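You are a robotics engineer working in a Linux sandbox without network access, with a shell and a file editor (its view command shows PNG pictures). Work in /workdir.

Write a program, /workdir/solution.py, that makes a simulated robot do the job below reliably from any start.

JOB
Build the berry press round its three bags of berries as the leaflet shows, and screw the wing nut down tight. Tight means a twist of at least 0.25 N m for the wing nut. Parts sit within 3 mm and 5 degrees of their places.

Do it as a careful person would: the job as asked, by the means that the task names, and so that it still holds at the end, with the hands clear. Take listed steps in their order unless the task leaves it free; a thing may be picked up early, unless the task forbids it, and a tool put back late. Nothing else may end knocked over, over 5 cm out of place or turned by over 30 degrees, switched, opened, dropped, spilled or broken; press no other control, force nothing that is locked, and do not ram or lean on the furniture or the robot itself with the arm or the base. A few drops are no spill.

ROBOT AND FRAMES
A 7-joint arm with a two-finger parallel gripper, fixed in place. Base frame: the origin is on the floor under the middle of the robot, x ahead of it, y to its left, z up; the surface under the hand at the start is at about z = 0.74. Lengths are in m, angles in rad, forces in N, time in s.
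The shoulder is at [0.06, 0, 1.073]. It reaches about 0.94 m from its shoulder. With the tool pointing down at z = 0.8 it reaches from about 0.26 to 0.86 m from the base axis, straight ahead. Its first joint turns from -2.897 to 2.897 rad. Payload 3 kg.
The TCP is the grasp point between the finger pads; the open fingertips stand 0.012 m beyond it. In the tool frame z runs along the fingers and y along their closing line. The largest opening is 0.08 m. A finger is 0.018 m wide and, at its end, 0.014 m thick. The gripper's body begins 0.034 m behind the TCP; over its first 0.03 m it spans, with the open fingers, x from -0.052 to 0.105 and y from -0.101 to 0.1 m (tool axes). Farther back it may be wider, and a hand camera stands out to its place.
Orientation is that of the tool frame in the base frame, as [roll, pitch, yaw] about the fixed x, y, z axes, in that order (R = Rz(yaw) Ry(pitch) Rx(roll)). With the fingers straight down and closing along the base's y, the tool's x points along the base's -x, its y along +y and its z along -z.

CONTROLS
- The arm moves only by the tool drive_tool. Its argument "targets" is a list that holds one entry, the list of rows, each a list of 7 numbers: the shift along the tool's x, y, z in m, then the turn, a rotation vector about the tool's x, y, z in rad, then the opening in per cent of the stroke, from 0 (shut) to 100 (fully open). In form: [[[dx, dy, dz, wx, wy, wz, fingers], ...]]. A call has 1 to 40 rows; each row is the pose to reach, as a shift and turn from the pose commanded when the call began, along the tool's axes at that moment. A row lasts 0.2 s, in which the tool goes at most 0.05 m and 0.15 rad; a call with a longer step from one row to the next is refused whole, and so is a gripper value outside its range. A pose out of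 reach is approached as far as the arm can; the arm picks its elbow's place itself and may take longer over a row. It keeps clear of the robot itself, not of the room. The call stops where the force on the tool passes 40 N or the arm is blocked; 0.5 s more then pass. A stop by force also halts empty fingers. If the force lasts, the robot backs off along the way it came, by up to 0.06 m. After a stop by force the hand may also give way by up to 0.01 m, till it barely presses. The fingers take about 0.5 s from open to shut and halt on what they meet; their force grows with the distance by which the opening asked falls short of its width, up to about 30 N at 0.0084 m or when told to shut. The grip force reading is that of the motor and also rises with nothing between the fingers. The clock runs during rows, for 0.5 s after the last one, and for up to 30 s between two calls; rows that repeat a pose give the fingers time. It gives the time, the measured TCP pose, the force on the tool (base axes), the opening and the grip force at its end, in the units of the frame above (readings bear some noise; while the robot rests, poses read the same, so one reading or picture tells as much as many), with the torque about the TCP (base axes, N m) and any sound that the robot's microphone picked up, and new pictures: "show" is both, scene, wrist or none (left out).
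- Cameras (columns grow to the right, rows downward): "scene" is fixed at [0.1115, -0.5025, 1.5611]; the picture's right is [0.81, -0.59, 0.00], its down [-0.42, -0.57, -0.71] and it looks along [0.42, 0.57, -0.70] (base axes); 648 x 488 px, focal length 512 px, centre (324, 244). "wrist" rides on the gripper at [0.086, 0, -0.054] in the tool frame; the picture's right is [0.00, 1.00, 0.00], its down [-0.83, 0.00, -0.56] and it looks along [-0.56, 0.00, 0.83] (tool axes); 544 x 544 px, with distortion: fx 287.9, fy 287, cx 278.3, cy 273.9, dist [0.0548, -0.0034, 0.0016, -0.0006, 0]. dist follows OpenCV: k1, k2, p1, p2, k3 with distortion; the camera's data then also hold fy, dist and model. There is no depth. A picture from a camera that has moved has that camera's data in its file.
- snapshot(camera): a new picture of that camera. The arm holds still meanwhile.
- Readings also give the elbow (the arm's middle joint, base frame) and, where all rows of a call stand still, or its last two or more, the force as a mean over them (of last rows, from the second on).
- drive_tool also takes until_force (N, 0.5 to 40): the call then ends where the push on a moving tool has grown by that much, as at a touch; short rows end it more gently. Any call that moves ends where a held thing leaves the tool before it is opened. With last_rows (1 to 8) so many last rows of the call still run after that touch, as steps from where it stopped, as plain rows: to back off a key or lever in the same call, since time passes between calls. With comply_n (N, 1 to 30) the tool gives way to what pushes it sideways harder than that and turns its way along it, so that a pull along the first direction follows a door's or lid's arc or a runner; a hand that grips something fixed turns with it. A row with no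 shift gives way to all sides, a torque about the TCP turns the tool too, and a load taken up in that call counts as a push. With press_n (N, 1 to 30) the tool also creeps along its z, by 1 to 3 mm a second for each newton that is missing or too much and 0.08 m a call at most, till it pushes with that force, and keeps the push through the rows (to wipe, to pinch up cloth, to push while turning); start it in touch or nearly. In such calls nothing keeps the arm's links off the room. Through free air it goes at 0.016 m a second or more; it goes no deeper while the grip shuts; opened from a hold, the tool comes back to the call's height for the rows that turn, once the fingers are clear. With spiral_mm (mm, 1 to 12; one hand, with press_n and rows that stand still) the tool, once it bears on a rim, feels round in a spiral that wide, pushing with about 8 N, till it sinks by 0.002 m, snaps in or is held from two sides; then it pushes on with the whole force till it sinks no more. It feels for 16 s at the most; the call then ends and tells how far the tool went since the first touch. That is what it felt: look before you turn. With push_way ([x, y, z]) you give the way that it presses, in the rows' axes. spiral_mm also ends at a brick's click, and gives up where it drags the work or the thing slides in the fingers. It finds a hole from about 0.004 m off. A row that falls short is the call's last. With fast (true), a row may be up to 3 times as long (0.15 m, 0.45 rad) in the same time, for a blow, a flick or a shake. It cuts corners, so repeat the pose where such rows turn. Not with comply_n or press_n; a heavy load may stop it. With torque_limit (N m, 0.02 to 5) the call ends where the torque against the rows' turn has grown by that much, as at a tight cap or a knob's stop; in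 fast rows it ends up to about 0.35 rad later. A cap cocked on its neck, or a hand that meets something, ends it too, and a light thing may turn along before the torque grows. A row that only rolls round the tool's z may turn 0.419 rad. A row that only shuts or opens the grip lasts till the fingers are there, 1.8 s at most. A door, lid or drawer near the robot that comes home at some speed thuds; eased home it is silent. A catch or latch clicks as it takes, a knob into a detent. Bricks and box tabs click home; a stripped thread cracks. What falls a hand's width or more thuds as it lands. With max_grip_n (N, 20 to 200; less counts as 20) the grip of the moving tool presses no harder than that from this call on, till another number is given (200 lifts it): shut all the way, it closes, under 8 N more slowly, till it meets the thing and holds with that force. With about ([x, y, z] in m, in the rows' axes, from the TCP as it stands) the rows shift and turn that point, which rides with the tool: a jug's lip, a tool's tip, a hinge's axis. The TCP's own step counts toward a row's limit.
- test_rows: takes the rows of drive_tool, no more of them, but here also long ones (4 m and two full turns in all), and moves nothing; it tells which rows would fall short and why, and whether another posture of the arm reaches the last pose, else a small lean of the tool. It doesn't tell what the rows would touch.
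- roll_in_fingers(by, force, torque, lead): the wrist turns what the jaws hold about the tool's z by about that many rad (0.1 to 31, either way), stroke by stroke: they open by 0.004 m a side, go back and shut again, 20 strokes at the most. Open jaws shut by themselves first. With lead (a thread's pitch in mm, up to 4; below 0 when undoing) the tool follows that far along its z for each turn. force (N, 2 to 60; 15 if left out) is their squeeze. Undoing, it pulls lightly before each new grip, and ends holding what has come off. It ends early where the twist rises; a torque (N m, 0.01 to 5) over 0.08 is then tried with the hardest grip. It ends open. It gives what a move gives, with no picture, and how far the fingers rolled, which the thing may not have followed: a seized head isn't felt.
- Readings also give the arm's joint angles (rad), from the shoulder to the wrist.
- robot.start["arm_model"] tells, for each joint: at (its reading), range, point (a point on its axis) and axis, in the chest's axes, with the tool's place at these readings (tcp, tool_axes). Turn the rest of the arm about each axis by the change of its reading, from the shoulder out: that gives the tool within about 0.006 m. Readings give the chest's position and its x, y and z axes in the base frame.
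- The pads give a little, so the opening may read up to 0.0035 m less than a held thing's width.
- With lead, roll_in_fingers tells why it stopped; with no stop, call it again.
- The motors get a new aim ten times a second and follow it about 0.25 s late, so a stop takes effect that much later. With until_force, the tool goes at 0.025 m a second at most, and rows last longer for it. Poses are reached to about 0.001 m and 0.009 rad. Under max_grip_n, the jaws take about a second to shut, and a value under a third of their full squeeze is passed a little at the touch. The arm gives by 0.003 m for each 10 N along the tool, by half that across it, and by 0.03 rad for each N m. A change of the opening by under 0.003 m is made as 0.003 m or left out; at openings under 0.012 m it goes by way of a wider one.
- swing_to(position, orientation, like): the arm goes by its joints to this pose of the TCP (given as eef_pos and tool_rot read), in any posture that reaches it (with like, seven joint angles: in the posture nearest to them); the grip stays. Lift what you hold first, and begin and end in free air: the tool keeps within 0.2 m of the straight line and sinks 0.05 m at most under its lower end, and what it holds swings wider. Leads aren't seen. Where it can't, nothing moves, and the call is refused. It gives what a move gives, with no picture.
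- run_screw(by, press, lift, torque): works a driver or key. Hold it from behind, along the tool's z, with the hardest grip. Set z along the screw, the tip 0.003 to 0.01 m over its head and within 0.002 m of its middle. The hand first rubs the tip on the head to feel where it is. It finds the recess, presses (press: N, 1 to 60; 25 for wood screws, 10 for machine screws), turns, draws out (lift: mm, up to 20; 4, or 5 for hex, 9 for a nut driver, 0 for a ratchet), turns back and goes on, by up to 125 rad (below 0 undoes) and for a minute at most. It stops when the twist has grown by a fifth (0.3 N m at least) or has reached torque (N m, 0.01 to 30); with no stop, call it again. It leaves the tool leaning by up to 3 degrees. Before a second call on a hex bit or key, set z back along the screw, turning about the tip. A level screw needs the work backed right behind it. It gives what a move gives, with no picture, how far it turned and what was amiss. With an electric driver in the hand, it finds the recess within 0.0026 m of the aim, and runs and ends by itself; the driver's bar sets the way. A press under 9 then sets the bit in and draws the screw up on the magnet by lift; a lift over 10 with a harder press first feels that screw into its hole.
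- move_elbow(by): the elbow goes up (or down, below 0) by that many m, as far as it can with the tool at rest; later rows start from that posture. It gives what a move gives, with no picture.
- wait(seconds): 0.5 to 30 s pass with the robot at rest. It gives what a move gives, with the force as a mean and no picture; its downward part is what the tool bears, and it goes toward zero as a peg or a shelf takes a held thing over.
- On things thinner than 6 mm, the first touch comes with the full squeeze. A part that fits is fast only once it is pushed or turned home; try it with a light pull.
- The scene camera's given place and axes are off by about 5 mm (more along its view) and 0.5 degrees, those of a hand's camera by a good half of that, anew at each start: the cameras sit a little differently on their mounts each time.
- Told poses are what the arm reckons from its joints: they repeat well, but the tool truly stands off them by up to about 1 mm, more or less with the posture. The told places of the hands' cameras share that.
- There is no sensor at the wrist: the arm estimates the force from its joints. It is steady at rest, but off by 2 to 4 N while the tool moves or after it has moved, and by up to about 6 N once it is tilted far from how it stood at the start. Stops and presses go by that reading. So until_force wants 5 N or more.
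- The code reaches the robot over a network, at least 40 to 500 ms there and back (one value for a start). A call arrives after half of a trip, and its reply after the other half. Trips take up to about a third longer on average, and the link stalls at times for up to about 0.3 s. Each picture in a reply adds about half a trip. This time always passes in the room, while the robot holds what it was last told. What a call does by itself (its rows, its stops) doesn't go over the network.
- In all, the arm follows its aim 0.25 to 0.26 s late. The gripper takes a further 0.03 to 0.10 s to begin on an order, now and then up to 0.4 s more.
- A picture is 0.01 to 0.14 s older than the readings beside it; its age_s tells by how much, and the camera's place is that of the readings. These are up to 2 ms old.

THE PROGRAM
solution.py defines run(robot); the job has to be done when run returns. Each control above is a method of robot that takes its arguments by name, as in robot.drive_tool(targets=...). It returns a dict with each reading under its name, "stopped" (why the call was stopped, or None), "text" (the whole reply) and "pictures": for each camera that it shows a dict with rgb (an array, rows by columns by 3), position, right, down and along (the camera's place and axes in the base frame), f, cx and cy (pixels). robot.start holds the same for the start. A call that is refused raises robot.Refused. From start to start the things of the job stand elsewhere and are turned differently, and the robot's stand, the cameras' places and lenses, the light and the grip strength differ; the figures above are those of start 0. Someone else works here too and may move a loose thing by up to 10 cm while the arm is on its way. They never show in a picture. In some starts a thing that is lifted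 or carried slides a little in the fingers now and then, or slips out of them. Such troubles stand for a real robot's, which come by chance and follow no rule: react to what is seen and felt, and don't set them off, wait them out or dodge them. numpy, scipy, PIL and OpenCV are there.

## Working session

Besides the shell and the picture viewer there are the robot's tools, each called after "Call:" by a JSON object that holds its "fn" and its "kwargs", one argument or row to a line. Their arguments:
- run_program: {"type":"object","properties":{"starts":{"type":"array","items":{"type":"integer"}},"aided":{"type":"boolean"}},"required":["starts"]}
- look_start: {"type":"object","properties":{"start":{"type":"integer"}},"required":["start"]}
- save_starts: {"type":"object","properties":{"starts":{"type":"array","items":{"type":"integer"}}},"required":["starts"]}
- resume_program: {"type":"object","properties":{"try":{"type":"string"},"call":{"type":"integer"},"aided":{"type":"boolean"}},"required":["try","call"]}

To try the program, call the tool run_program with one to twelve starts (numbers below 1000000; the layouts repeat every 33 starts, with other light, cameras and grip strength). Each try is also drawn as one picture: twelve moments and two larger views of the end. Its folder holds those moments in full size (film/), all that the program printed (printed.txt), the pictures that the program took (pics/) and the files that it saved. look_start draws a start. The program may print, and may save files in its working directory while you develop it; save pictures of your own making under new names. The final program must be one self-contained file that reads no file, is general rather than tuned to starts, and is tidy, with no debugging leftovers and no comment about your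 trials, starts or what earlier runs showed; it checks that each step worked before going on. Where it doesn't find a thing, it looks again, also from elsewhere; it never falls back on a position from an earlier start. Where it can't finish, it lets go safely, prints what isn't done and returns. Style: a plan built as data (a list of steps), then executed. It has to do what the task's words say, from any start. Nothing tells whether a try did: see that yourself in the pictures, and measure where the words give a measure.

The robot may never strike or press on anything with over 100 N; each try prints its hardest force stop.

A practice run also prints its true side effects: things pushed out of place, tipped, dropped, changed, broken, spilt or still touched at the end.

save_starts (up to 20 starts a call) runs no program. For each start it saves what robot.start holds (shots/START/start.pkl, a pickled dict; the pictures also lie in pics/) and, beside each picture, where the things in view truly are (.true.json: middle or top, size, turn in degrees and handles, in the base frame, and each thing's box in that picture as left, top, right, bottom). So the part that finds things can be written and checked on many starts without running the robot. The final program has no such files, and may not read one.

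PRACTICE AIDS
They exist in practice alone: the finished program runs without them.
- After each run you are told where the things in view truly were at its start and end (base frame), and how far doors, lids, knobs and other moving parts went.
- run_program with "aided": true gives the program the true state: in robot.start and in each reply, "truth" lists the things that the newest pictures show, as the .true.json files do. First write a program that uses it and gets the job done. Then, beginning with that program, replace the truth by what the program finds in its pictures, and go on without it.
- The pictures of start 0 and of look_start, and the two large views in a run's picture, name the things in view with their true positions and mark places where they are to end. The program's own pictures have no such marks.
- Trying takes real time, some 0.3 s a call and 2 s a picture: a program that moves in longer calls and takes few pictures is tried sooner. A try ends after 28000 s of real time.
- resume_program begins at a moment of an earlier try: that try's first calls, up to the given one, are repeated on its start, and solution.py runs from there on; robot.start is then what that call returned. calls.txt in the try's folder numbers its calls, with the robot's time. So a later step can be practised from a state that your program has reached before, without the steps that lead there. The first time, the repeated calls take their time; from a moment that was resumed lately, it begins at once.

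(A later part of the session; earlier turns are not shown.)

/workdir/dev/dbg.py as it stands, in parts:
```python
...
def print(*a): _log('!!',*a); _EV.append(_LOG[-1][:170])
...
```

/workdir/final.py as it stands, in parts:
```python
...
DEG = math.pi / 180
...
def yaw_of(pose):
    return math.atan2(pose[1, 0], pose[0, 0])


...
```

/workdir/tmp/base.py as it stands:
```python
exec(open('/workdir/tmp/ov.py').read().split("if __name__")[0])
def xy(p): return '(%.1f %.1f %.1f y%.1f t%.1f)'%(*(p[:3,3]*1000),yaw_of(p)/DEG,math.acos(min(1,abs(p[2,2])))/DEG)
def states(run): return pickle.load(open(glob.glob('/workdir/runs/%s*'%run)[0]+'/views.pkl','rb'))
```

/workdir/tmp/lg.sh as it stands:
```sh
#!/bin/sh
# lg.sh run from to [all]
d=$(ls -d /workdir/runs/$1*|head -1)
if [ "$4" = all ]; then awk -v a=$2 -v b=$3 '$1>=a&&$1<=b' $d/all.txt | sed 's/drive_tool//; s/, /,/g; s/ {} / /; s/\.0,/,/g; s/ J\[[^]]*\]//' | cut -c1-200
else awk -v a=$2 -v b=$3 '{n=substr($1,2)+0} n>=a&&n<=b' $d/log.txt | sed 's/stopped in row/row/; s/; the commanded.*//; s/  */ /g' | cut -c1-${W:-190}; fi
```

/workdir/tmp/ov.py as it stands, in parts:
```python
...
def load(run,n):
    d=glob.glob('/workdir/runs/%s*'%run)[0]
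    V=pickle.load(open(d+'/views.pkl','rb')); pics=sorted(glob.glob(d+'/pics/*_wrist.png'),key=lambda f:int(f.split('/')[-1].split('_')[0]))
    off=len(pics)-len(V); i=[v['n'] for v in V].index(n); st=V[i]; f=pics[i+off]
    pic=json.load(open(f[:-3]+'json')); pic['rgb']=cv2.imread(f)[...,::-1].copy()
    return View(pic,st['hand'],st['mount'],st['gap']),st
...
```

```bash
cd /workdir && python -c "
exec(open('tmp/base.py').read())
print([v['n'] for v in states('037_start113')][:40])
for v in states('037_start113')[:1]:
    print(v['truth'])
"; tmp/lg.sh 037_start113 17 44 all; python tmp/ov.py 037_start113 tmp/o.png 19r 21r 40r 42r
```

```text
[2, 4, 6, 8, 10, 12, 14, 16, 19, 21, 30, 32, 38, 40, 42, 44, 46, 48, 50, 52, 54, 56, 58, 60, 62, 64, 66, 68, 74, 76, 80, 82, 86, 88, 90, 92, 94, 96, 98, 100]
None
17 60.2  n40 last[293.6,236.4,71.2,-14.5,17.7,91.8,85.6] -> [712.7,479.9,918.5] rpy[2.5,-20.3,-167.3] F[0.9,-0.7,-1.0] T[0.11,-0.05,-0.01] gap 0.0680 
18 61.8  n4 last[3.4,-7.7,7.7,0,0.5,-7,85.6] -> [716.5,488.7,912.9] rpy[-0,-21,-160.1] F[0.8,-1.8,0.4] T[0.23,0.15,0.17] gap 0.0680 
20 64.5  n7 last[-10.8,-45.2,27.9,0,-0,-0,85.6] -> [700.8,531.1,882.9] rpy[-0,-21,-160.1] F[0.2,-0.7,-0.3] T[0.14,-0.03,0.16] gap 0.0680 
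22 67.2  n6 last[-17.8,-0.7,38.7,0,-0,-0,85.6] -> [698.5,530.8,840.3] rpy[-0,-21,-160.0] F[0.5,-1.5,-1.8] T[0.21,-0.04,0.11] gap 0.0680 
23 68.8  n4 last[-0.5,-0.6,-0.2,0,0,0,85.6] -> [697.3,531.2,839.8] rpy[-0,-21,-160.1] F[0.7,-0.9,-1.2] T[0.03,0.2,0.21] gap 0.0680 
24 70.4  n4 last[0.4,0.2,0.2,0,0,0,85.6] -> [697.7,531.1,839.7] rpy[-0,-21,-160.1] F[-0.9,0,1.1] T[-0.05,0,0.08] gap 0.0680 
25 73.4  n11 last[-9.6,0,24.9,0,-0,0,85.6] {'until_force': 10} -> [697.8,531.4,813.0] rpy[-0,-21,-160.1] F[0.4,-0.5,-0.1] T[-0.05,0.03,0.12] gap 0.0680 
26 74.9  n2 last[0,0,0,0,0,0,0.0] -> [698,531.2,813.2] rpy[-0,-21,-160.1] F[0.3,-0.6,-0.5] T[-0.1,0.02,0.08] gap 0.0454 
27 76.3  n3 last[9,-0,-23.3,0,-0,0,0.0] -> [697.5,531.3,838.6] rpy[-0,-21,-160.1] F[-0.3,-0.6,-2.7] T[0.15,-0.04,-0.03] gap 0.0454 
28 85.1  n40 last[-169.7,321,-271.4,31.8,5.7,-107,0.0] -> [566.8,142.1,1031.1] rpy[-8.6,-17.3,-45.6] F[-0.3,-1.3,-2.2] T[0.24,0.03,-0.03] gap 0.0454 
29 87.0  n6 last[-17.3,-30.6,-1.5,1.3,1.9,20.9,0.0] -> [556.4,110.1,1023.6] rpy[-0.1,-20.9,-67.4] F[-0.3,0.8,0.4] T[-0.25,0.07,0.11] gap 0.0454 
31 90.4  n9 last[-56.2,-0.2,145.3,0.4,0.3,0.2,0.0] -> [556.2,109.3,867.4] rpy[0.2,-21.3,-67.5] F[0,-0.6,-2.3] T[0.03,0.09,0.06] gap 0.0454 
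33 92.5  n4 last[0.6,0,0.2,0,0,0,0.0] -> [556.1,109.3,867.7] rpy[0.2,-21.3,-67.5] F[1.7,0.4,-2.1] T[0.01,0.17,0.25] gap 0.0454 
34 94.1  n4 last[0.5,0.1,0.2,0,0,0,0.0] -> [556.2,109.9,867.1] rpy[0.2,-21.4,-67.5] F[0.5,-0.2,-3.9] T[0.11,0.16,0.15] gap 0.0454 
35 97.3  n11 last[-9.3,0.2,23.8,-0,-0,0,0.0] {'until_force': 9.0} -> [556.2,111,845.2] rpy[0.2,-21.3,-67.5] F[1.7,-0.9,0.7] T[0.13,0.19,0.11] gap 0.0454 stopped in row 11: the force on the tool change
36 98.7  n2 last[0,0,0,0,0,0,73.1] -> [556.2,111,845.2] rpy[0.2,-21.3,-67.5] F[1.8,-0.8,0.4] T[0.13,0.16,0.1] gap 0.0583 
37 101.1  n8 last[30.9,-0.7,-79.2,0,0,0,73.1] -> [555.8,110.3,930.4] rpy[0.2,-21.3,-67.5] F[0.2,-0.7,-2.3] T[0.03,0.22,-0.05] gap 0.0583 
39 105.7  n15 last[217.1,209.7,101.4,4.8,-8.3,-16.9,85.6] -> [658,411.5,912.7] rpy[-0,-13,-50.0] F[1.3,-2.2,-1.1] T[0.11,0.11,0.05] gap 0.0684 
41 108.4  n7 last[-6.8,45.1,29.2,0,-0,0,85.6] -> [693.2,440.4,882.4] rpy[-0,-13,-50.1] F[0.1,-0.6,-1.5] T[0.18,0.09,-0.02] gap 0.0684 
43 117.8  n40 last[108.1,-89.8,-195.8,-29.2,2.7,108.3,100.0] -> [584.7,430.1,1097.7] rpy[-0.1,-17.2,-162.0] F[0.3,1.6,0.4] T[-0.11,-0.08,0.0] gap 0.0799 
```

View /workdir/tmp/o.png

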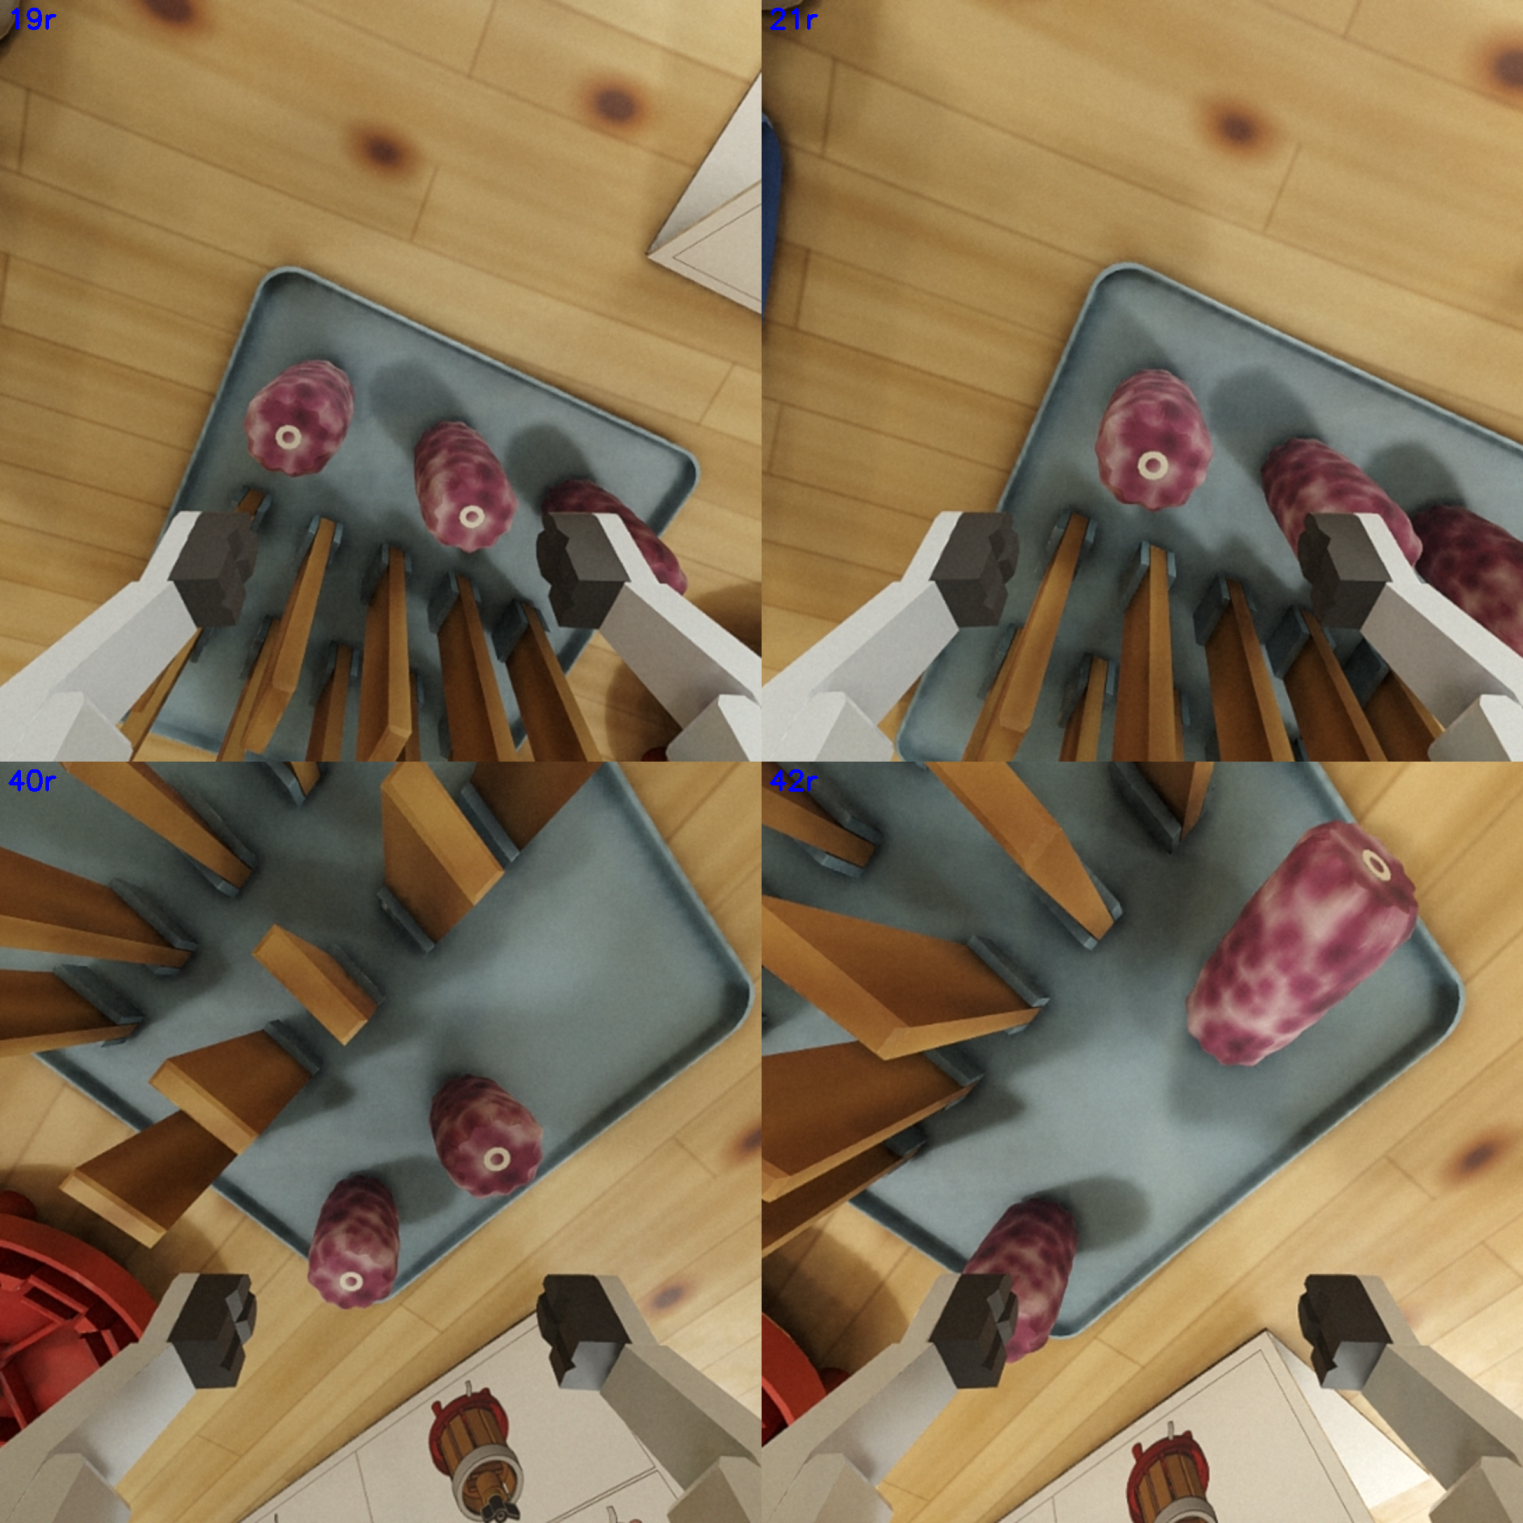

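```bash
cd /workdir && ls runs/037_start113 runs/037_start113/film | head -40; W=200 tmp/lg.sh 037_start113 140 999 | grep -v "track\|stock" | head -50; cat tmp/mc.py tmp/b3.py tmp/ik.py
```

```text
runs/037_start113:
all.txt
calls.txt
film
film.png
log.txt
pics
printed.txt
solution.py
views.pkl

runs/037_start113/film:
00_0s.png
01_35s.png
02_85s.png
03_118s.png
04_164s.png
05_243s.png
06_388s.png
07_515s.png
08_689s.png
09_869s.png
10_1248s.png
11_1393s.png
[148 481s] !! stand bag 3 between the ribs: no bag is to be seen
[170 567s] !! stand bag 3 between the ribs: the hand cannot get at the lying bag
[192 654s] !! stand bag 3 between the ribs: the hand cannot get at the lying bag
[206 725s] stop {'position': [0.46228798629723, 0.2969248660535518, 1.153], 'orientation': [-3.141592653589793, 2.220446049250313e-16, -2.505757417748896], 'like': [0.6358352358408975, 0.2, 0.0, 1.8, 
[218 783s] tray (584.4 450.8 740.0 y-4.9 t0.0)
[226 809s] tray (477.2 464.8 740.0 y-5.0 t0.0)
[226 809s] slide (584.4 450.8 740.0 y-4.9 t0.0) -0.11499999999999999
[248 869s] !! stand bag 3 between the ribs: the hand cannot get at the lying bag
[270 958s] !! stand bag 3 between the ribs: the hand cannot get at the lying bag
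[292 1050s] !! stand bag 3 between the ribs: no bag is to be seen
[316 1174s] tray (477.4 461.0 740.0 y-4.8 t0.0)
[318 1176s] stop {'position': [0.39315790303632925, 0.372834831586905, 1.153], 'orientation': [-3.141592653589793, 2.220446049250313e-16, -2.3000533531756266], 'like': [0.8415393004141666, 0.2, 0.0, 1
[327 1212s] tray (290.2 477.6 740.0 y-4.8 t0.0)
[327 1212s] slide (477.4 461.0 740.0 y-4.8 t0.0) -0.195
[351 1311s] down True lying bag3 (361.1 569.4 744.0 y95.4 t0.0)
[364 1348s] stop {'until_force': 7} [0.3182, 0.2515, 0.7668] F [-0.9, 1.6, 0.1] T [-0.19, -0.15, 0.14] gap 0.0547 row 6: touch
[367 1356s] stood (340.0 250.0 740.0 y180.0 t0.0)
[371 1372s] ring 0.95 (344.1 247.1 740.0 y-178.6 t0.0)
[373 1381s] ring 0.36 (344.1 247.1 740.0 y1.4 t0.0)
[373 1381s] down True lying bag2 (344.1 247.1 740.0 y-178.6 t0.0)
[375 1383s] stop {'position': [0.4483498672091746, 0.31493551822336024, 1.153], 'orientation': [-3.141592653589793, 4.440892098500626e-16, -2.4602054936318423], 'like': [0.6813871599579512, 0.2, 0.0, 
[376 1387s] stop {} [0.3228, 0.2452, 0.8951] F [-1.4, -1.3, -1.4] T [0.09, -0.26, 0.09] gap 0.0688 row 12: the arm was blocked (arm near the robot's body)
[376 1391s] !! stand bag 3 between the ribs: the arm was stopped: row 12: the arm was blocked (arm near the robot's body)
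[376 1391s] STEP let go
[377 1393s] !! Not done: stand bag 3 between the ribs; stand stave 1 in its socket; stand stave 2 in its socket; stand stave 3 in its socket; stand stave 4 in its socket; stand stave 5 in its socket; 
exec(open('/workdir/tmp/base.py').read())
rng=np.random.default_rng(1)
HOLD=grid((-73.5,11.5),span(100,50),[4])*MM
tray=upright(0.5,0.35,TABLE)
base=[(TRAY,tray)]+[(STAVE,tray@upright(*h)) for h in HOLD]
LB=Shape("lb",[Box((-39,39),(-21,21),(0,44))],[Box((-39,39),(-21,21),(0,23)).face()])
def grips(ends,alongs,leans,rolls,skews):
    return [upright(yaw=end) @ frame((along * MM, 0, 23 * MM), spin([roll * DEG, 0, 0])) @ hand_at(np.zeros(3), math.pi+skew*DEG, -lean * DEG) @ frame((0,0,-4*MM))
            for end, along, lean, roll, skew in grid(ends, alongs, leans, rolls, skews)]
sets={'head':grips([0],(28,18,8),(25,12,0),(0,-15,15),[0]),
 'head+skew':grips([0],(24,12,0),(25,12,0),(0,-15,15),[0,-30,30]),
 'both':grips([0,math.pi],(28,14,0),(25,12,0,-15,-30),(0,-15,15),[0]),
 'both+skew':grips([0,math.pi],(24,12,0),(25,12,0,-15,-30),(0,-15,15),[0,-30,30])}
pts=hand_points(0.072)
res={k:[] for k in sets}; info=[]
while len(info)<60:
    k=rng.integers(3); others=[(BAG,tray@upright(0.108,y,4*MM)) for j,y in enumerate((-0.09,0,0.09)) if j<k]
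    a=rng.uniform(0,2*math.pi); d=rng.uniform(0.05,0.11)
    p=tray@upright(0.108+d*math.cos(a),(-0.09,0,0.09)[k]+d*math.sin(a),4*MM,a+rng.normal()*0.3)
    loc=inverse(tray)@p
    h=carry(loc,LB.hull)
    if np.abs(h[:,0]).max()>0.166 or np.abs(h[:,1]).max()>0.14 or any(overlap((LB,p),o) for o in base[1:]+others): continue
    info.append((loc[0,3]*1000,loc[1,3]*1000,yaw_of(loc)/DEG))
    for n,G in sets.items():
        ok=False
        for g in G:
            P=carry(p@g,pts)
            if P[:,2].min()>TABLE+5*MM and clearance(P,base+others)>1.5*MM: ok=True;break
        res[n].append(ok)
for n in res: print(n,np.mean(res[n]))
for i,x in enumerate(info[:40]): print(np.round(x),[int(res[n][i]) for n in res])
exec(open('/workdir/tmp/base.py').read())
P={p.shape.name:p for p in PARTS}
class A: aim=hand_at((0.5,0.3,1.0))
for d in ["runs/027_start24","runs/032_start102","runs/032_start105","runs/032_start107"]:
    V=pickle.load(open(d+'/views.pkl','rb'))
    st=next((v for v in V if len(v['built'])==2 and not v['held']),None)
    if st is None: continue
    j=Job.__new__(Job); j.arm=A; j.pan=st['pan']; j.trays=st['trays']; j.slots=[]
    j.built=[Thing(P[n],p) for n,p in st['built']]; j.loose=[Thing(P[n],p) for n,p in st['loose'] if n in P and n!='bag']
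    out=d[5:]
    for part,g in ((TOPPLED,TOPPLED.grips[1]),(LAID_OUT,LAID_OUT.grips[0]),(FALLEN[0],FALLEN[0].grips[1])):
        j.held=Thing(part,inverse(g))
        try: pl=j.bare_place()
        except Trouble: out+=' NONE'; continue
        h=pl@inverse(j.held.pose@part.righted)
        out+=' | (%.2f %.2f) r%.2f tw%4.0f'%(*pl[:2,3],apart(pl,frame()),twist(h)/DEG)
        if part is TOPPLED: out+=' ends %s'%[int(j.choose_grip(Thing(LAID_OUT,pl@upright(yaw=e))) is not None) for e in BOTH_WAYS]
    print(out,flush=True)
exec(open('/workdir/tmp/base.py').read())
from scipy.optimize import least_squares
M=pickle.load(open('/workdir/shots/0/start.pkl','rb'))['arm_model']
P=np.array(M['point'])+[0,0,1.073]; A=np.array(M['axis']); q0=np.array(M['at']); T0=frame(np.array(M['tcp'])+[0,0,1.073],np.array(M['tool_axes']).T)
def fk(q):
    T=np.eye(4); pts=[]
    for p,a,d in zip(P,A,q-q0):
        pts.append(carry(T,p)); R=spin(a/np.linalg.norm(a)*d); T=T@frame(p-R@p,R)
    return T@T0,np.array(pts)
def ik(H,q):
    def f(q):
        T,_=fk(q); return np.r_[(T[:3,3]-H[:3,3])*3,Rotation.from_matrix(T[:3,:3]@H[:3,:3].T).as_rotvec(),q[2]*0.1]
    return least_squares(f,q).x
if __name__=='__main__':
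  for r in (0.5,0.6):
    for L in (62,90):
        for tau in (-90,-60,60,90,120,150):
            place=SHOULDER*[1,1,0]+r*heading(0.7)+0.84*UP
            q=q0.copy(); q[6]=-tau*DEG
            for l in np.linspace(0,L,8):
                H=hand_at(place,0.7+tau*DEG,l*DEG); q=ik(H,q)
            _,pts=fk(q)
            print(r,L,tau,np.round(q,2),'wrist',np.round(pts[5]*1000-[0,0,740]),'elbow z %.0f'%(pts[3][2]*1000-740),'stretch %.3f'%stretch(H))
```

```bash
cd /workdir && python -c "
import cv2,numpy as np
ims=[cv2.imread('runs/037_start113/film/%s.png'%n) for n in ('05_243s','11_1393s')]
print([i.shape for i in ims])
cv2.imwrite('tmp/o.png',np.hstack(ims))"; tmp/lg.sh 037_start113 351 377 all
```

```text
[(400, 640, 3), (400, 640, 3)]
352 1315.7  n13 last[40.8,-23.7,118.6,14.7,-27,-21.7,95.6] -> [360.8,592.3,841.2] rpy[12.9,7.4,-113.8] F[-0.2,0.1,1.2] T[0.06,-0.13,0.02] gap 0.0767 
353 1317.5  n5 last[3.7,6.9,30.1,0,-0,-0,95.6] -> [360.7,591.9,810.7] rpy[12.9,7.5,-113.8] F[-0.7,-3,0.8] T[0.2,-0.15,0.06] gap 0.0767 
354 1319.1  n4 last[-0.7,-0.3,0.2,0,0,0,95.6] -> [360.6,591,810.3] rpy[12.9,7.4,-113.8] F[-1.5,-0.6,1.6] T[-0.04,-0.24,0.06] gap 0.0767 
355 1320.8  n4 last[0.1,-0.6,0.1,0,0,0,95.6] -> [359.5,591.7,810.6] rpy[12.9,7.4,-113.8] F[-0.5,-2.4,-0.2] T[0.09,-0.05,0.07] gap 0.0767 
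356 1322.3  n4 last[-0.1,0.7,-0.2,0,0,0,95.6] -> [360.6,591.3,810.6] rpy[12.9,7.4,-113.8] F[-0.4,-0.8,0.2] T[-0.11,-0.08,0.09] gap 0.0767 
357 1326.4  n16 last[5.1,8.9,38.4,-0,0,0,95.6] {'until_force': 10} -> [360.3,591.5,770.7] rpy[12.9,7.4,-113.8] F[1.6,-1.3,-0.9] T[0.06,0.11,0.1] gap 0.0767 
358 1327.8  n2 last[0,0,0,0,0,0,0.0] -> [360.3,591.4,770.8] rpy[12.9,7.5,-113.9] F[1,-1.3,-0.8] T[0.06,0.09,0.12] gap 0.0547 
359 1329.2  n3 last[-3.2,-5.6,-24.1,-0,0,-0,0.0] -> [360.2,591.1,795.7] rpy[12.9,7.4,-113.9] F[0.9,-0.1,-1.2] T[0.01,0.11,0.02] gap 0.0547 
360 1343.2  n40 last[-315.4,71.1,-97.5,-14.8,-6.2,-105.2,0.0] -> [321.6,277.8,915.0] rpy[0.3,-1.1,-8.7] F[-0.5,-0.4,-0.9] T[0.14,0.04,0.07] gap 0.0547 
361 1345.3  n6 last[-1.4,-26.2,27.5,-0.5,-1.1,21.2,0.0] -> [318.3,251.6,886.8] rpy[-0,0.2,-29.8] F[-0.3,-1,-1.0] T[0.09,-0.05,0.01] gap 0.0547 
362 1346.7  n3 last[0,-0.2,40,13,-7.4,0,0.0] -> [318.5,251.1,847.1] rpy[13.1,7.5,-29.3] F[-1.4,-1.4,-1.4] T[0.09,-0.18,0.04] gap 0.0547 
363 1348.5  n5 last[9.3,16.1,69.5,0,0,0,0.0] -> [318,251.7,775.5] rpy[13,7.4,-29.3] F[-0.1,0,-0.9] T[-0.04,-0.04,0.11] gap 0.0547 
364 1350.5  n6 last[1.8,3.1,13.5,-0,0,-0,0.0] {'until_force': 7} -> [318.2,251.5,766.8] rpy[13,7.5,-29.3] F[-0.9,1.6,0.1] T[-0.19,-0.15,0.14] gap 0.0547 stopped in row 6: the force on the tool changed
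365 1352.0  n2 last[0,0,0,0,0,0,93.1] -> [318.3,251.4,766.8] rpy[13,7.5,-29.3] F[-0.4,1.4,0.4] T[-0.16,-0.13,0.12] gap 0.0749 
366 1354.4  n8 last[-11,-19.1,-82.1,0,0,0,93.1] -> [317.9,250.8,851.7] rpy[13,7.5,-29.4] F[-1.1,-0.6,-1.4] T[-0.05,-0.09,0.18] gap 0.0749 
367 1355.8  n3 last[-4.5,-7.8,-33.8,-13,7.5,-0,93.1] -> [318.4,250.3,886.4] rpy[0,0,-30.0] F[0.1,1.1,0.8] T[-0.05,0.09,0.13] gap 0.0749 
368 1364.0  n37 last[16.6,-39.2,-51.2,-19.2,9.3,127.1,85.6] -> [284.1,225.4,937.4] rpy[0.1,-16.9,-158.5] F[1.6,1.2,-1.1] T[-0.02,0,0.05] gap 0.0688 
370 1372.3  n33 last[6,-5.3,129.6,-11.1,-10.3,-160.4,85.6] -> [323,247,863.7] rpy[-0.3,25,1.2] F[-0.5,2.3,-0.1] T[-0.21,-0.04,-0.08] gap 0.0688  SHORT
372 1380.7  n35 last[-18.1,-0.5,61.4,76,-0.5,163,85.6] -> [364.9,247.1,815.6] rpy[-0.3,25.1,-178.5] F[-0.4,-0.8,0.8] T[-0.08,-0.05,-0.05] gap 0.0688 
374 1383.2  n6 last[-93.5,0.3,-200.3,0,0,0,85.6] -> [365.4,247.5,1036.8] rpy[-0.3,24.9,-178.6] F[-1.4,0.3,-1.3] T[-0.19,-0.12,0.0] gap 0.0688 
375 1387.2 swing_to n1 last[0,0,0,0,0,0,0.0] {'position': [0.4483498672091746,0.31493551822336024,1.153],'orientation': [-3.141592653589793,4.440892098500626e-16,-2.4602054936318423],'like': [0.681387
376 1390.8  n14 last[139.9,25.7,317.5,8.2,-24.2,36.9,85.6] -> [322.8,245.2,895.1] rpy[-0,25.3,1.4] F[-1.4,-1.3,-1.4] T[0.09,-0.26,0.09] gap 0.0688 stopped in row 12: the arm was blocked (arm near the 
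377 1392.6  n5 last[-62,0.1,-131,0,0,0,85.6] -> [322.5,245.7,1040.0] rpy[-0,25.3,1.4] F[-0.3,0.1,-1.1] T[-0.05,-0.17,0.13] gap 0.0688 
```

View /workdir/tmp/o.png

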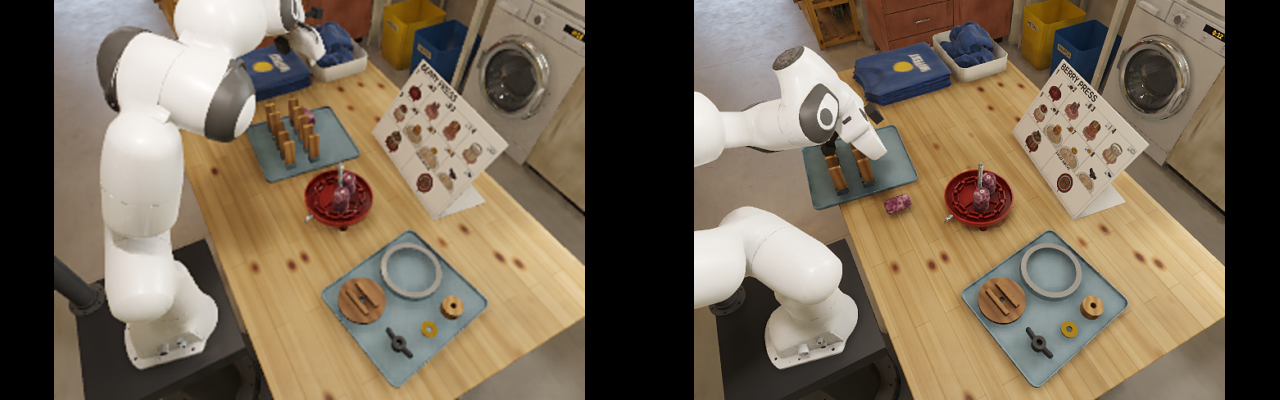

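```bash
cd /workdir && awk '$1>=366&&$1<=377' runs/037_start113/all.txt | sed 's/.*-> //' | cut -c1-220; grep -h "blocked" runs/0{27,32,33,34,35,36,37}*/log.txt | cut -c1-220 | head -20; cat tmp/sum.py
```

```text
[317.9, 250.8, 851.7] rpy[13.0, 7.5, -29.4] F[-1.1, -0.6, -1.4] T[-0.05, -0.09, 0.18] gap 0.0749 J[0.75, 0.0, 0.07, 2.72, -0.3, 0.63, 1.61] 
[318.4, 250.3, 886.4] rpy[0.0, 0.0, -30.0] F[0.1, 1.1, 0.8] T[-0.05, 0.09, 0.13] gap 0.0749 J[0.76, -0.18, 0.0, 2.85, 0.0, 0.47, 1.29] 
[284.1, 225.4, 937.4] rpy[0.1, -16.9, -158.5] F[1.6, 1.2, -1.1] T[-0.02, 0.0, 0.05] gap 0.0688 J[1.44, -0.77, -0.86, 3.03, -1.16, 0.71, -1.92] 
[323.0, 247.0, 863.7] rpy[-0.3, 25.0, 1.2] F[-0.5, 2.3, -0.1] T[-0.21, -0.04, -0.08] gap 0.0688 J[0.98, -0.09, -0.32, 2.85, -1.51, 0.28, 2.09]  SHORT
[364.9, 247.1, 815.6] rpy[-0.3, 25.1, -178.5] F[-0.4, -0.8, 0.8] T[-0.08, -0.05, -0.05] gap 0.0688 J[2.51, -0.65, -2.02, 2.47, -0.5, 0.86, -2.22] 
[365.4, 247.5, 1036.8] rpy[-0.3, 24.9, -178.6] F[-1.4, 0.3, -1.3] T[-0.19, -0.12, 0.0] gap 0.0688 J[1.87, -0.6, -1.18, 2.35, -0.24, 1.38, -2.23] 
[448.5, 314.7, 1152.9] rpy[-0.1, -0.1, 39.0] F[-2.3, 0.0, 0.7] T[-0.09, -0.21, 0.17] gap 0.0688 J[0.67, -0.19, 0.01, 2.07, 0.0, 1.26, -0.0] 
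[322.8, 245.2, 895.1] rpy[-0.0, 25.3, 1.4] F[-1.4, -1.3, -1.4] T[0.09, -0.26, 0.09] gap 0.0688 J[-0.06, -0.37, 0.9, 3.01, -0.47, 0.07, 1.28] stopped in row 12: the arm was blocked (arm near the robot's
[322.5, 245.7, 1040.0] rpy[-0.0, 25.3, 1.4] F[-0.3, 0.1, -1.1] T[-0.05, -0.17, 0.13] gap 0.0688 J[0.56, -0.75, 0.32, 2.92, -0.16, 0.64, 0.92] 
[376 1387s]   stop {} [0.3228, 0.2452, 0.8951] F [-1.4, -1.3, -1.4] T [0.09, -0.26, 0.09] gap 0.0688 stopped in row 12: the arm was blocked (arm near the robot's body); the commanded pose is now the measured one 
[376 1391s] !! stand bag 3 between the ribs: the arm was stopped: stopped in row 12: the arm was blocked (arm near the robot's body); the commanded pose is now the measured one
import sys,glob,re
for d in sorted(glob.glob('/workdir/runs/%s_*'%sys.argv[1]),key=lambda d:int(d.split('start')[-1])):
    L=open(d+'/log.txt').read().split('\n'); A=open(d+'/all.txt').read().split('\n')
    j3=[abs(float(m.group(1))) for a in A for m in [re.search(r' J\[[^,]*, [^,]*, ([^,]*),',a)] if m]
    j7=[float(m.group(1)) for a in A for m in [re.search(r' J\[.*, ([^,]*)\]',a)] if m]
    print(d.split('/')[-1],'j3max %.2f j7 %.2f..%.2f'%(max(j3),min(j7),max(j7)),'short',sum('SHORT' in a for a in A),'swing',sum('swing_to' in a for a in A),'taps',sum(' tap ' in l for l in L),'ins',sum('  in (' in l for l in L),'held',sum('  held (' in l for l in L),'stock',sum('] stock' in l for l in L))
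    for l in L:
        if 'left the tool' in l or 'passed its limit' in l: print('   ',re.sub(r' F \[.*gap',' gap',l)[:130])
```

```bash
cd /workdir && python - <<'E'
exec(open('tmp/base.py').read())
import os
for d in sorted(glob.glob('runs/032_*')+glob.glob('runs/037_*')+glob.glob('runs/027_*')):
    V=pickle.load(open(d+'/views.pkl','rb'))
    st=next((v for v in V if v['trays'] and v['loose']),None)
    print(d[5:],'pan',np.round(st['pan'][:2,3]*1000),[ (int(t[0,3]*1000),int(t[1,3]*1000),int(yaw_of(t)/DEG)) for t in sorted(st['trays'],key=lambda t:t[1,3])], 'slid' if 'slide' in open(d+'/log.txt').read() else '')
E
```

```text
027_start21 pan [567. 153.] [(559, -193, -13), (589, 463, -2)] 
027_start22 pan [697.  78.] [(670, -247, -3), (669, 358, 2)] 
027_start23 pan [597. 156.] [(571, -183, 8), (574, 465, -4)] 
027_start24 pan [608. 226.] [(577, -80, -4), (588, 551, 1)] slid
027_start25 pan [584. 195.] [(580, -114, 2), (590, 517, 0)] slid
027_start26 pan [588. 115.] [(594, -198, 3), (575, 398, -1)] 
027_start27 pan [622. 121.] [(608, -245, -5), (639, 408, 1)] 
027_start28 pan [634. 148.] [(637, -175, -4), (636, 472, 7)] slid
027_start29 pan [604. 122.] [(577, -213, -5), (582, 416, 3)] 
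027_start30 pan [602.  95.] [(586, -227, -2), (583, 423, 7)] 
027_start31 pan [611. 155.] [(557, -142, 3), (592, 466, -3)] 
027_start32 pan [592. 192.] [(555, -166, -2), (587, 469, 1)] 
032_start101 pan [612. 219.] [(575, -141, -9), (585, 526, 5)] slid
032_start102 pan [589. 253.] [(564, -66, -2), (576, 566, 5)] slid
032_start103 pan [603. 151.] [(568, -157, -4), (589, 461, 4)] 
032_start104 pan [579. 197.] [(637, -137, 5), (647, 491, 0)] slid
032_start105 pan [558. 263.] [(602, -53, -1), (602, 544, 1)] slid
032_start106 pan [604. 155.] [(600, -146, 0), (576, 466, -5)] 
032_start107 pan [602.  85.] [(579, -206, 0), (577, 395, 2)] 
032_start108 pan [658.  63.] [(612, -243, 0), (645, 353, 0)] 
032_start109 pan [653.  96.] [(613, -244, -16), (623, 423, -3)] slid
032_start110 pan [555. 159.] [(562, -171, 1), (568, 476, 3)] 
032_start111 pan [555.  82.] [(574, -251, -6), (596, 400, -1)] 
032_start112 pan [531. 172.] [(569, -160, 9), (602, 454, 0)] 
037_start113 pan [568. 141.] [(571, -204, 9), (587, 453, -5)] slid
037_start114 pan [654.  49.] [(684, -282, -2), (688, 369, -1)] slid
037_start115 pan [588.  19.] [(584, -290, 1), (571, 354, -6)] 
037_start116 pan [509. 174.] [(558, -150, -1), (589, 502, -6)] slid
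037_start117 pan [553. 144.] [(565, -188, 6), (576, 444, -4)] 
037_start118 pan [601. 206.] [(550, -139, -1), (606, 509, 0)] slid
037_start119 pan [588. 225.] [(564, -129, 6), (591, 510, -2)] slid
037_start120 pan [565. 150.] [(555, -195, -12), (588, 456, -2)] 
037_start121 pan [700.  78.] [(671, -247, -3), (671, 360, 3)] 
037_start122 pan [597. 160.] [(576, -182, 9), (574, 467, -4)] 
037_start123 pan [610. 226.] [(573, -80, -4), (591, 552, 0)] slid
037_start124 pan [587. 191.] [(584, -112, 3), (597, 513, 0)] slid
```

```bash
cd /workdir && W=170 tmp/lg.sh 037_start119 236 460 | grep -v "track\|held (" | head -90; cat tmp/l1.py
```

```text
[239 436s] tri stave 0.81 (487.9 611.2 744.1 y177.4 t0.7)
[239 436s] tri stave 0.81 (487.9 611.2 744.1 y-2.6 t0.7)
[239 436s] close True stave (486.8 610.8 744.0 y177.2 t0.0) hand (486.7 611.2 930.8 y176.4 t0.1)
[243 442s] stop {} [0.4868, 0.6106, 0.8863] F [-0.1, 1.1, -1.2] T [-0.04, 0.03, 0.01] gap 0.0 row 3: the held thing left the tool
[243 443s] !! stand stave 8 in its socket: the stave slipped out of the fingers
[247 447s] tri stave 0.26 (465.1 611.5 740.3 y177.3 t2.0)
[247 447s] tri stave 0.26 (504.7 608.6 748.5 y175.0 t3.5)
[247 447s] close False stave (486.8 610.8 744.0 y177.2 t0.0) hand (486.5 610.4 931.2 y177.4 t0.1)
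[247 447s] !! stand stave 8 in its socket: the stave is not where it was seen
[253 464s] anneal 0.82 (421.2 617.3 744.0 y172.8 t0.0) -> (419.1 620.9 750.2 y175.2 t10.8)
[253 464s] anneal 0.76 (451.1 613.6 744.0 y172.3 t0.0) -> (442.0 621.2 744.3 y175.7 t17.9)
[253 464s] anneal 0.82 (437.7 615.2 744.0 y172.8 t0.0) -> (419.1 620.9 750.2 y175.2 t10.8)
[253 464s] anneal 0.82 (413.1 618.3 744.0 y173.2 t0.0) -> (419.3 624.9 750.5 y175.0 t16.5)
[253 464s] anneal 0.82 (396.4 620.4 744.0 y172.9 t0.0) -> (419.3 624.9 750.4 y175.0 t16.5)
[253 464s] anneal 0.27 (568.6 553.5 759.0 y87.0 t0.0) -> (572.0 549.9 734.0 y90.7 t15.2)
[253 464s] anneal 0.59 (429.5 634.5 743.0 y174.0 t0.0) -> (453.9 636.1 756.9 y176.1 t32.7)
[253 464s] anneal 0.21 (569.3 567.1 759.0 y87.2 t0.0) -> (575.7 549.8 732.6 y86.1 t19.2)
[253 464s] anneal 0.64 (446.2 621.9 743.0 y167.8 t0.0) -> (446.0 614.6 736.8 y169.6 t52.9)
[253 464s] anneal 0.33 (567.0 524.0 759.0 y86.5 t0.0) -> (570.5 494.8 737.4 y85.0 t17.9)
[253 464s] anneal 0.50 (428.6 625.7 743.0 y166.9 t0.0) -> (446.1 620.9 740.1 y162.9 t14.1)
[253 464s] anneal 0.34 (566.1 509.3 759.0 y86.2 t0.0) -> (566.9 494.9 738.4 y87.8 t6.8)
[253 464s] anneal 0.60 (420.2 629.1 759.0 y176.0 t0.0) -> (452.7 634.5 757.6 y178.7 t32.8)
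[253 464s] anneal 0.33 (595.4 563.2 744.0 y7.6 t0.0) -> (611.7 559.7 726.0 y1.9 t16.0)
[259 505s] stock False pan (587.5 221.2 740.0 y-86.5 t0.0) trays ['(561.5 -132.5 740.0 y6.8 t0.0)', '(554.9 508.2 740.0 y-2.2 t0.0)'] ['washer(564 -228 752)', 'hoop(625 -
[275 545s] stock False pan (587.5 221.2 740.0 y-86.5 t0.0) trays ['(561.2 -133.4 740.0 y6.9 t0.0)', '(554.9 508.2 740.0 y-2.2 t0.0)'] ['hoop(625 -80 744)', 'washer(564 -2
[279 583s] tri stave 0.82 (569.9 557.4 743.3 y177.6 t0.2)
[279 583s] tri stave 0.82 (569.8 557.4 743.3 y177.6 t0.2)
[279 583s] close True stave (569.2 557.4 744.0 y-2.3 t0.0) hand (570.3 557.3 931.2 y177.5 t0.1)
[290 602s] in (-0.6 0.5 8.9 y-0.3 t0.2) F [-0.6, 0.7, 0.8]
[296 612s] tap True (520.3 238.5 776.0 y75.8 t0.0)
[296 612s] STEP stand stave 9 in its socket
[300 619s] tri stave 0.72 (572.0 607.2 744.2 y178.0 t0.1)
[300 619s] tri stave 0.72 (572.0 607.3 744.2 y178.0 t0.1)
[300 619s] close True stave (571.8 607.2 744.0 y178.0 t0.0) hand (571.6 608.2 930.6 y-2.8 t10.0)
[312 640s] in (-0.0 -0.1 8.9 y-0.0 t0.2) F [-1.2, -1.5, 0.1]
[318 650s] tap True (522.9 195.9 776.0 y111.6 t0.0)
[318 650s] STEP stand stave 10 in its socket
[324 663s] anneal 0.80 (421.1 617.2 744.0 y172.8 t0.0) -> (418.7 623.2 749.6 y175.0 t14.0)
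[324 663s] anneal 0.75 (451.8 613.3 744.0 y172.5 t0.0) -> (443.2 623.0 746.1 y175.9 t19.0)
[324 663s] anneal 0.72 (437.3 615.2 744.0 y172.8 t0.0) -> (426.0 624.0 739.5 y171.9 t10.5)
[324 663s] anneal 0.72 (414.0 618.1 744.0 y173.1 t0.0) -> (423.1 622.8 743.1 y173.1 t8.8)
[324 663s] anneal 0.74 (444.2 612.9 744.0 y176.0 t0.0) -> (447.0 622.5 732.9 y172.6 t9.6)
[324 663s] anneal 0.83 (396.3 620.4 744.0 y172.8 t0.0) -> (418.8 621.1 749.5 y175.1 t11.0)
[324 663s] anneal 0.54 (429.9 634.8 743.0 y175.7 t0.0) -> (452.8 640.1 742.4 y173.3 t16.1)
[324 663s] anneal 0.63 (445.6 622.9 743.0 y169.9 t0.0) -> (445.1 613.0 745.5 y171.9 t56.0)
[324 663s] anneal 0.53 (417.8 635.1 743.0 y174.3 t0.0) -> (452.5 640.0 742.8 y173.1 t15.5)
[324 663s] anneal 0.63 (428.4 626.3 743.0 y168.3 t0.0) -> (446.1 613.9 745.7 y172.6 t54.6)
[324 663s] anneal 0.42 (565.4 707.5 759.0 y88.6 t0.0) -> (569.2 716.7 728.1 y89.2 t5.8)
[324 663s] anneal 0.42 (528.6 719.8 743.0 y90.0 t0.0) -> (527.6 716.6 722.6 y90.6 t11.8)
[324 663s] anneal 0.42 (529.4 711.2 743.0 y89.9 t0.0) -> (527.6 716.6 722.5 y90.6 t11.9)
[324 663s] anneal 0.72 (419.1 607.5 744.0 y172.5 t0.0) -> (421.9 623.9 739.5 y172.1 t9.4)
[330 700s] stock False pan (587.7 221.6 740.0 y-86.4 t0.0) trays ['(562.0 -132.5 740.0 y6.8 t0.0)', '(554.9 507.5 740.0 y-2.2 t0.0)'] ['washer(565 -228 752)', 'hoop(626 -
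[346 737s] stock False pan (587.7 221.6 740.0 y-86.4 t0.0) trays ['(562.4 -132.8 740.0 y6.8 t0.0)', '(554.9 507.5 740.0 y-2.2 t0.0)'] ['hoop(625 -80 744)', 'washer(565 -2
[346 737s] !! stand stave 10 in its socket: no stave is to be seen
[352 782s] anneal 0.82 (421.0 617.5 744.0 y172.8 t0.0) -> (418.8 621.6 750.4 y175.1 t12.1)
[352 782s] anneal 0.75 (451.5 613.2 744.0 y172.4 t0.0) -> (447.2 622.5 732.9 y172.6 t9.9)
[352 782s] anneal 0.72 (438.3 615.3 744.0 y172.7 t0.0) -> (423.1 623.1 743.9 y173.1 t9.6)
[352 782s] anneal 0.73 (428.2 616.6 744.0 y172.8 t0.0) -> (426.1 623.2 740.7 y172.0 t9.7)
[352 782s] anneal 0.82 (411.5 614.7 744.0 y176.6 t0.0) -> (418.8 621.5 750.4 y175.1 t12.0)
[352 782s] anneal 0.82 (396.2 620.6 744.0 y172.8 t0.0) -> (418.8 621.5 750.4 y175.1 t12.0)
[352 782s] anneal 0.56 (414.6 636.1 743.0 y174.5 t0.0) -> (450.2 639.1 745.6 y175.4 t13.6)
[352 782s] anneal 0.61 (425.8 631.1 759.0 y172.6 t0.0) -> (448.5 633.2 738.3 y172.4 t4.1)
[352 782s] anneal 0.41 (565.3 707.4 759.0 y88.7 t0.0) -> (569.1 716.0 729.5 y89.3 t6.2)
[352 782s] anneal 0.43 (529.4 715.1 743.0 y89.8 t0.0) -> (527.7 716.1 723.1 y90.7 t12.4)
[352 782s] anneal 0.62 (445.9 625.4 743.0 y160.5 t0.0) -> (448.0 633.9 736.6 y172.9 t10.7)
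[352 782s] anneal 0.65 (397.4 550.4 744.0 y87.7 t0.0) -> (378.3 551.1 745.7 y88.0 t29.4)
[352 782s] anneal 0.65 (370.5 546.6 743.0 y87.4 t0.0) -> (389.5 533.0 750.7 y87.6 t59.8)
[352 782s] anneal 0.51 (379.2 551.0 759.0 y87.4 t0.0) -> (371.4 561.9 746.2 y87.6 t6.0)
[358 821s] stock False pan (587.7 221.6 740.0 y-86.4 t0.0) trays ['(561.9 -132.6 740.0 y6.9 t0.0)', '(555.4 508.0 740.0 y-2.2 t0.0)'] ['washer(565 -228 752)', 'hoop(626 -
[374 859s] stock False pan (587.7 221.6 740.0 y-86.4 t0.0) trays ['(562.2 -133.2 740.0 y6.8 t0.0)', '(555.4 508.0 740.0 y-2.2 t0.0)'] ['hoop(626 -80 744)', 'washer(565 -2
[374 859s] !! stand stave 10 in its socket: no stave is to be seen
[380 904s] anneal 0.73 (421.0 617.5 744.0 y172.9 t0.0) -> (447.5 622.4 733.8 y172.7 t9.6)
[380 904s] anneal 0.73 (451.8 613.3 744.0 y172.4 t0.0) -> (447.8 622.4 733.7 y172.6 t9.7)
[380 904s] anneal 0.82 (437.5 615.5 744.0 y172.9 t0.0) -> (418.7 624.7 752.1 y175.3 t17.2)
[380 904s] anneal 0.80 (412.2 618.2 744.0 y173.2 t0.0) -> (418.3 622.9 750.9 y175.3 t14.3)
[380 904s] anneal 0.66 (372.9 563.5 759.0 y87.6 t0.0) -> (389.7 542.8 751.2 y87.9 t59.8)
[380 904s] anneal 0.52 (425.8 631.2 759.0 y172.6 t0.0) -> (450.4 639.4 742.2 y171.7 t17.5)
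[380 904s] anneal 0.46 (565.2 707.8 759.0 y88.6 t0.0) -> (562.7 716.8 742.6 y90.2 t4.4)
[380 904s] anneal 0.48 (529.3 715.3 743.0 y89.9 t0.0) -> (528.2 718.9 732.7 y90.0 t3.1)
[380 904s] anneal 0.66 (370.7 546.7 743.0 y87.4 t0.0) -> (389.7 542.9 751.3 y87.8 t59.8)
[380 904s] anneal 0.67 (448.2 616.4 743.0 y176.5 t0.0) -> (441.6 614.7 759.3 y169.6 t75.6)
[380 904s] anneal 0.65 (397.5 550.7 744.0 y87.6 t0.0) -> (375.3 554.0 725.9 y90.8 t18.9)
[380 904s] anneal 0.82 (420.6 607.6 744.0 y172.8 t0.0) -> (418.8 621.3 750.8 y175.2 t11.8)
[380 904s] anneal 0.48 (551.9 708.4 759.0 y89.9 t0.0) -> (528.1 718.9 732.7 y90.0 t3.2)
[380 904s] anneal 0.82 (434.5 605.0 744.0 y170.9 t0.0) -> (418.8 621.3 750.9 y175.2 t11.7)
[386 943s] stock False pan (587.7 221.6 740.0 y-86.4 t0.0) trays ['(561.3 -132.5 740.0 y6.8 t0.0)', '(555.3 507.8 740.0 y-2.2 t0.0)'] ['washer(564 -228 752)', 'hoop(625 -
[394 966s] stop {'position': [0.46202268040940425, 0.2972839794479985, 1.153], 'orientation': [-3.141592653589793, 2.220446049250313e-16, -2.5048644459521787], 'like': [0
[404 987s] stock False pan (587.7 221.6 740.0 y-86.4 t0.0) trays ['(562.0 -132.7 740.0 y6.8 t0.0)', '(555.3 507.8 740.0 y-2.2 t0.0)'] ['washer(564 -228 752)', 'hoop(625 -
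[404 987s] !! stand stave 10 in its socket: no stave is to be seen
[410 1032s] anneal 0.81 (421.3 617.7 744.0 y172.8 t0.0) -> (419.4 621.9 750.8 y174.9 t12.1)
exec(open('/workdir/tmp/base.py').read())
import time
run=sys.argv[1]; ns=[int(a) for a in sys.argv[2].split(',')]; place=np.array([float(sys.argv[3]),float(sys.argv[4]),TABLE])
VS=[load(run,n) for n in ns]; st=VS[-1][1]; views=[v for v,_ in VS]
j=Job.__new__(Job); P={p.shape.name:p for p in PARTS}
j.pan,j.trays,j.slots,j.built=st['pan'],st['trays'],st['more']['slots'],[Thing(P[n],p) for n,p in st['built']]
_a=anneal; _o=[]
def anneal(views,shape,pose,others):
    s,p=_a(views,shape,pose,others); print('flat' if shape is FLAT_STAVE else 'edge','%.2f'%s,xy(pose),'->',xy(p),[int(v.painted(shape,p,others)) for v in views],lies_there(views,shape,p,others),np.round([max(v.scores(shape.top[shape.top[:,0]*k>56*MM],p,v.sharp+v.soft) for v in views) for k in (1,-1)],2)); return s,p
t=time.time(); F=j.lying_in(views,place); print('%.0fs'%(time.time()-t),[xy(t.pose) for t in F])
sheet([draw(v,[(t.part.shape,t.pose) for t in F],k=1) for v in views],'tmp/o.png',3)
```

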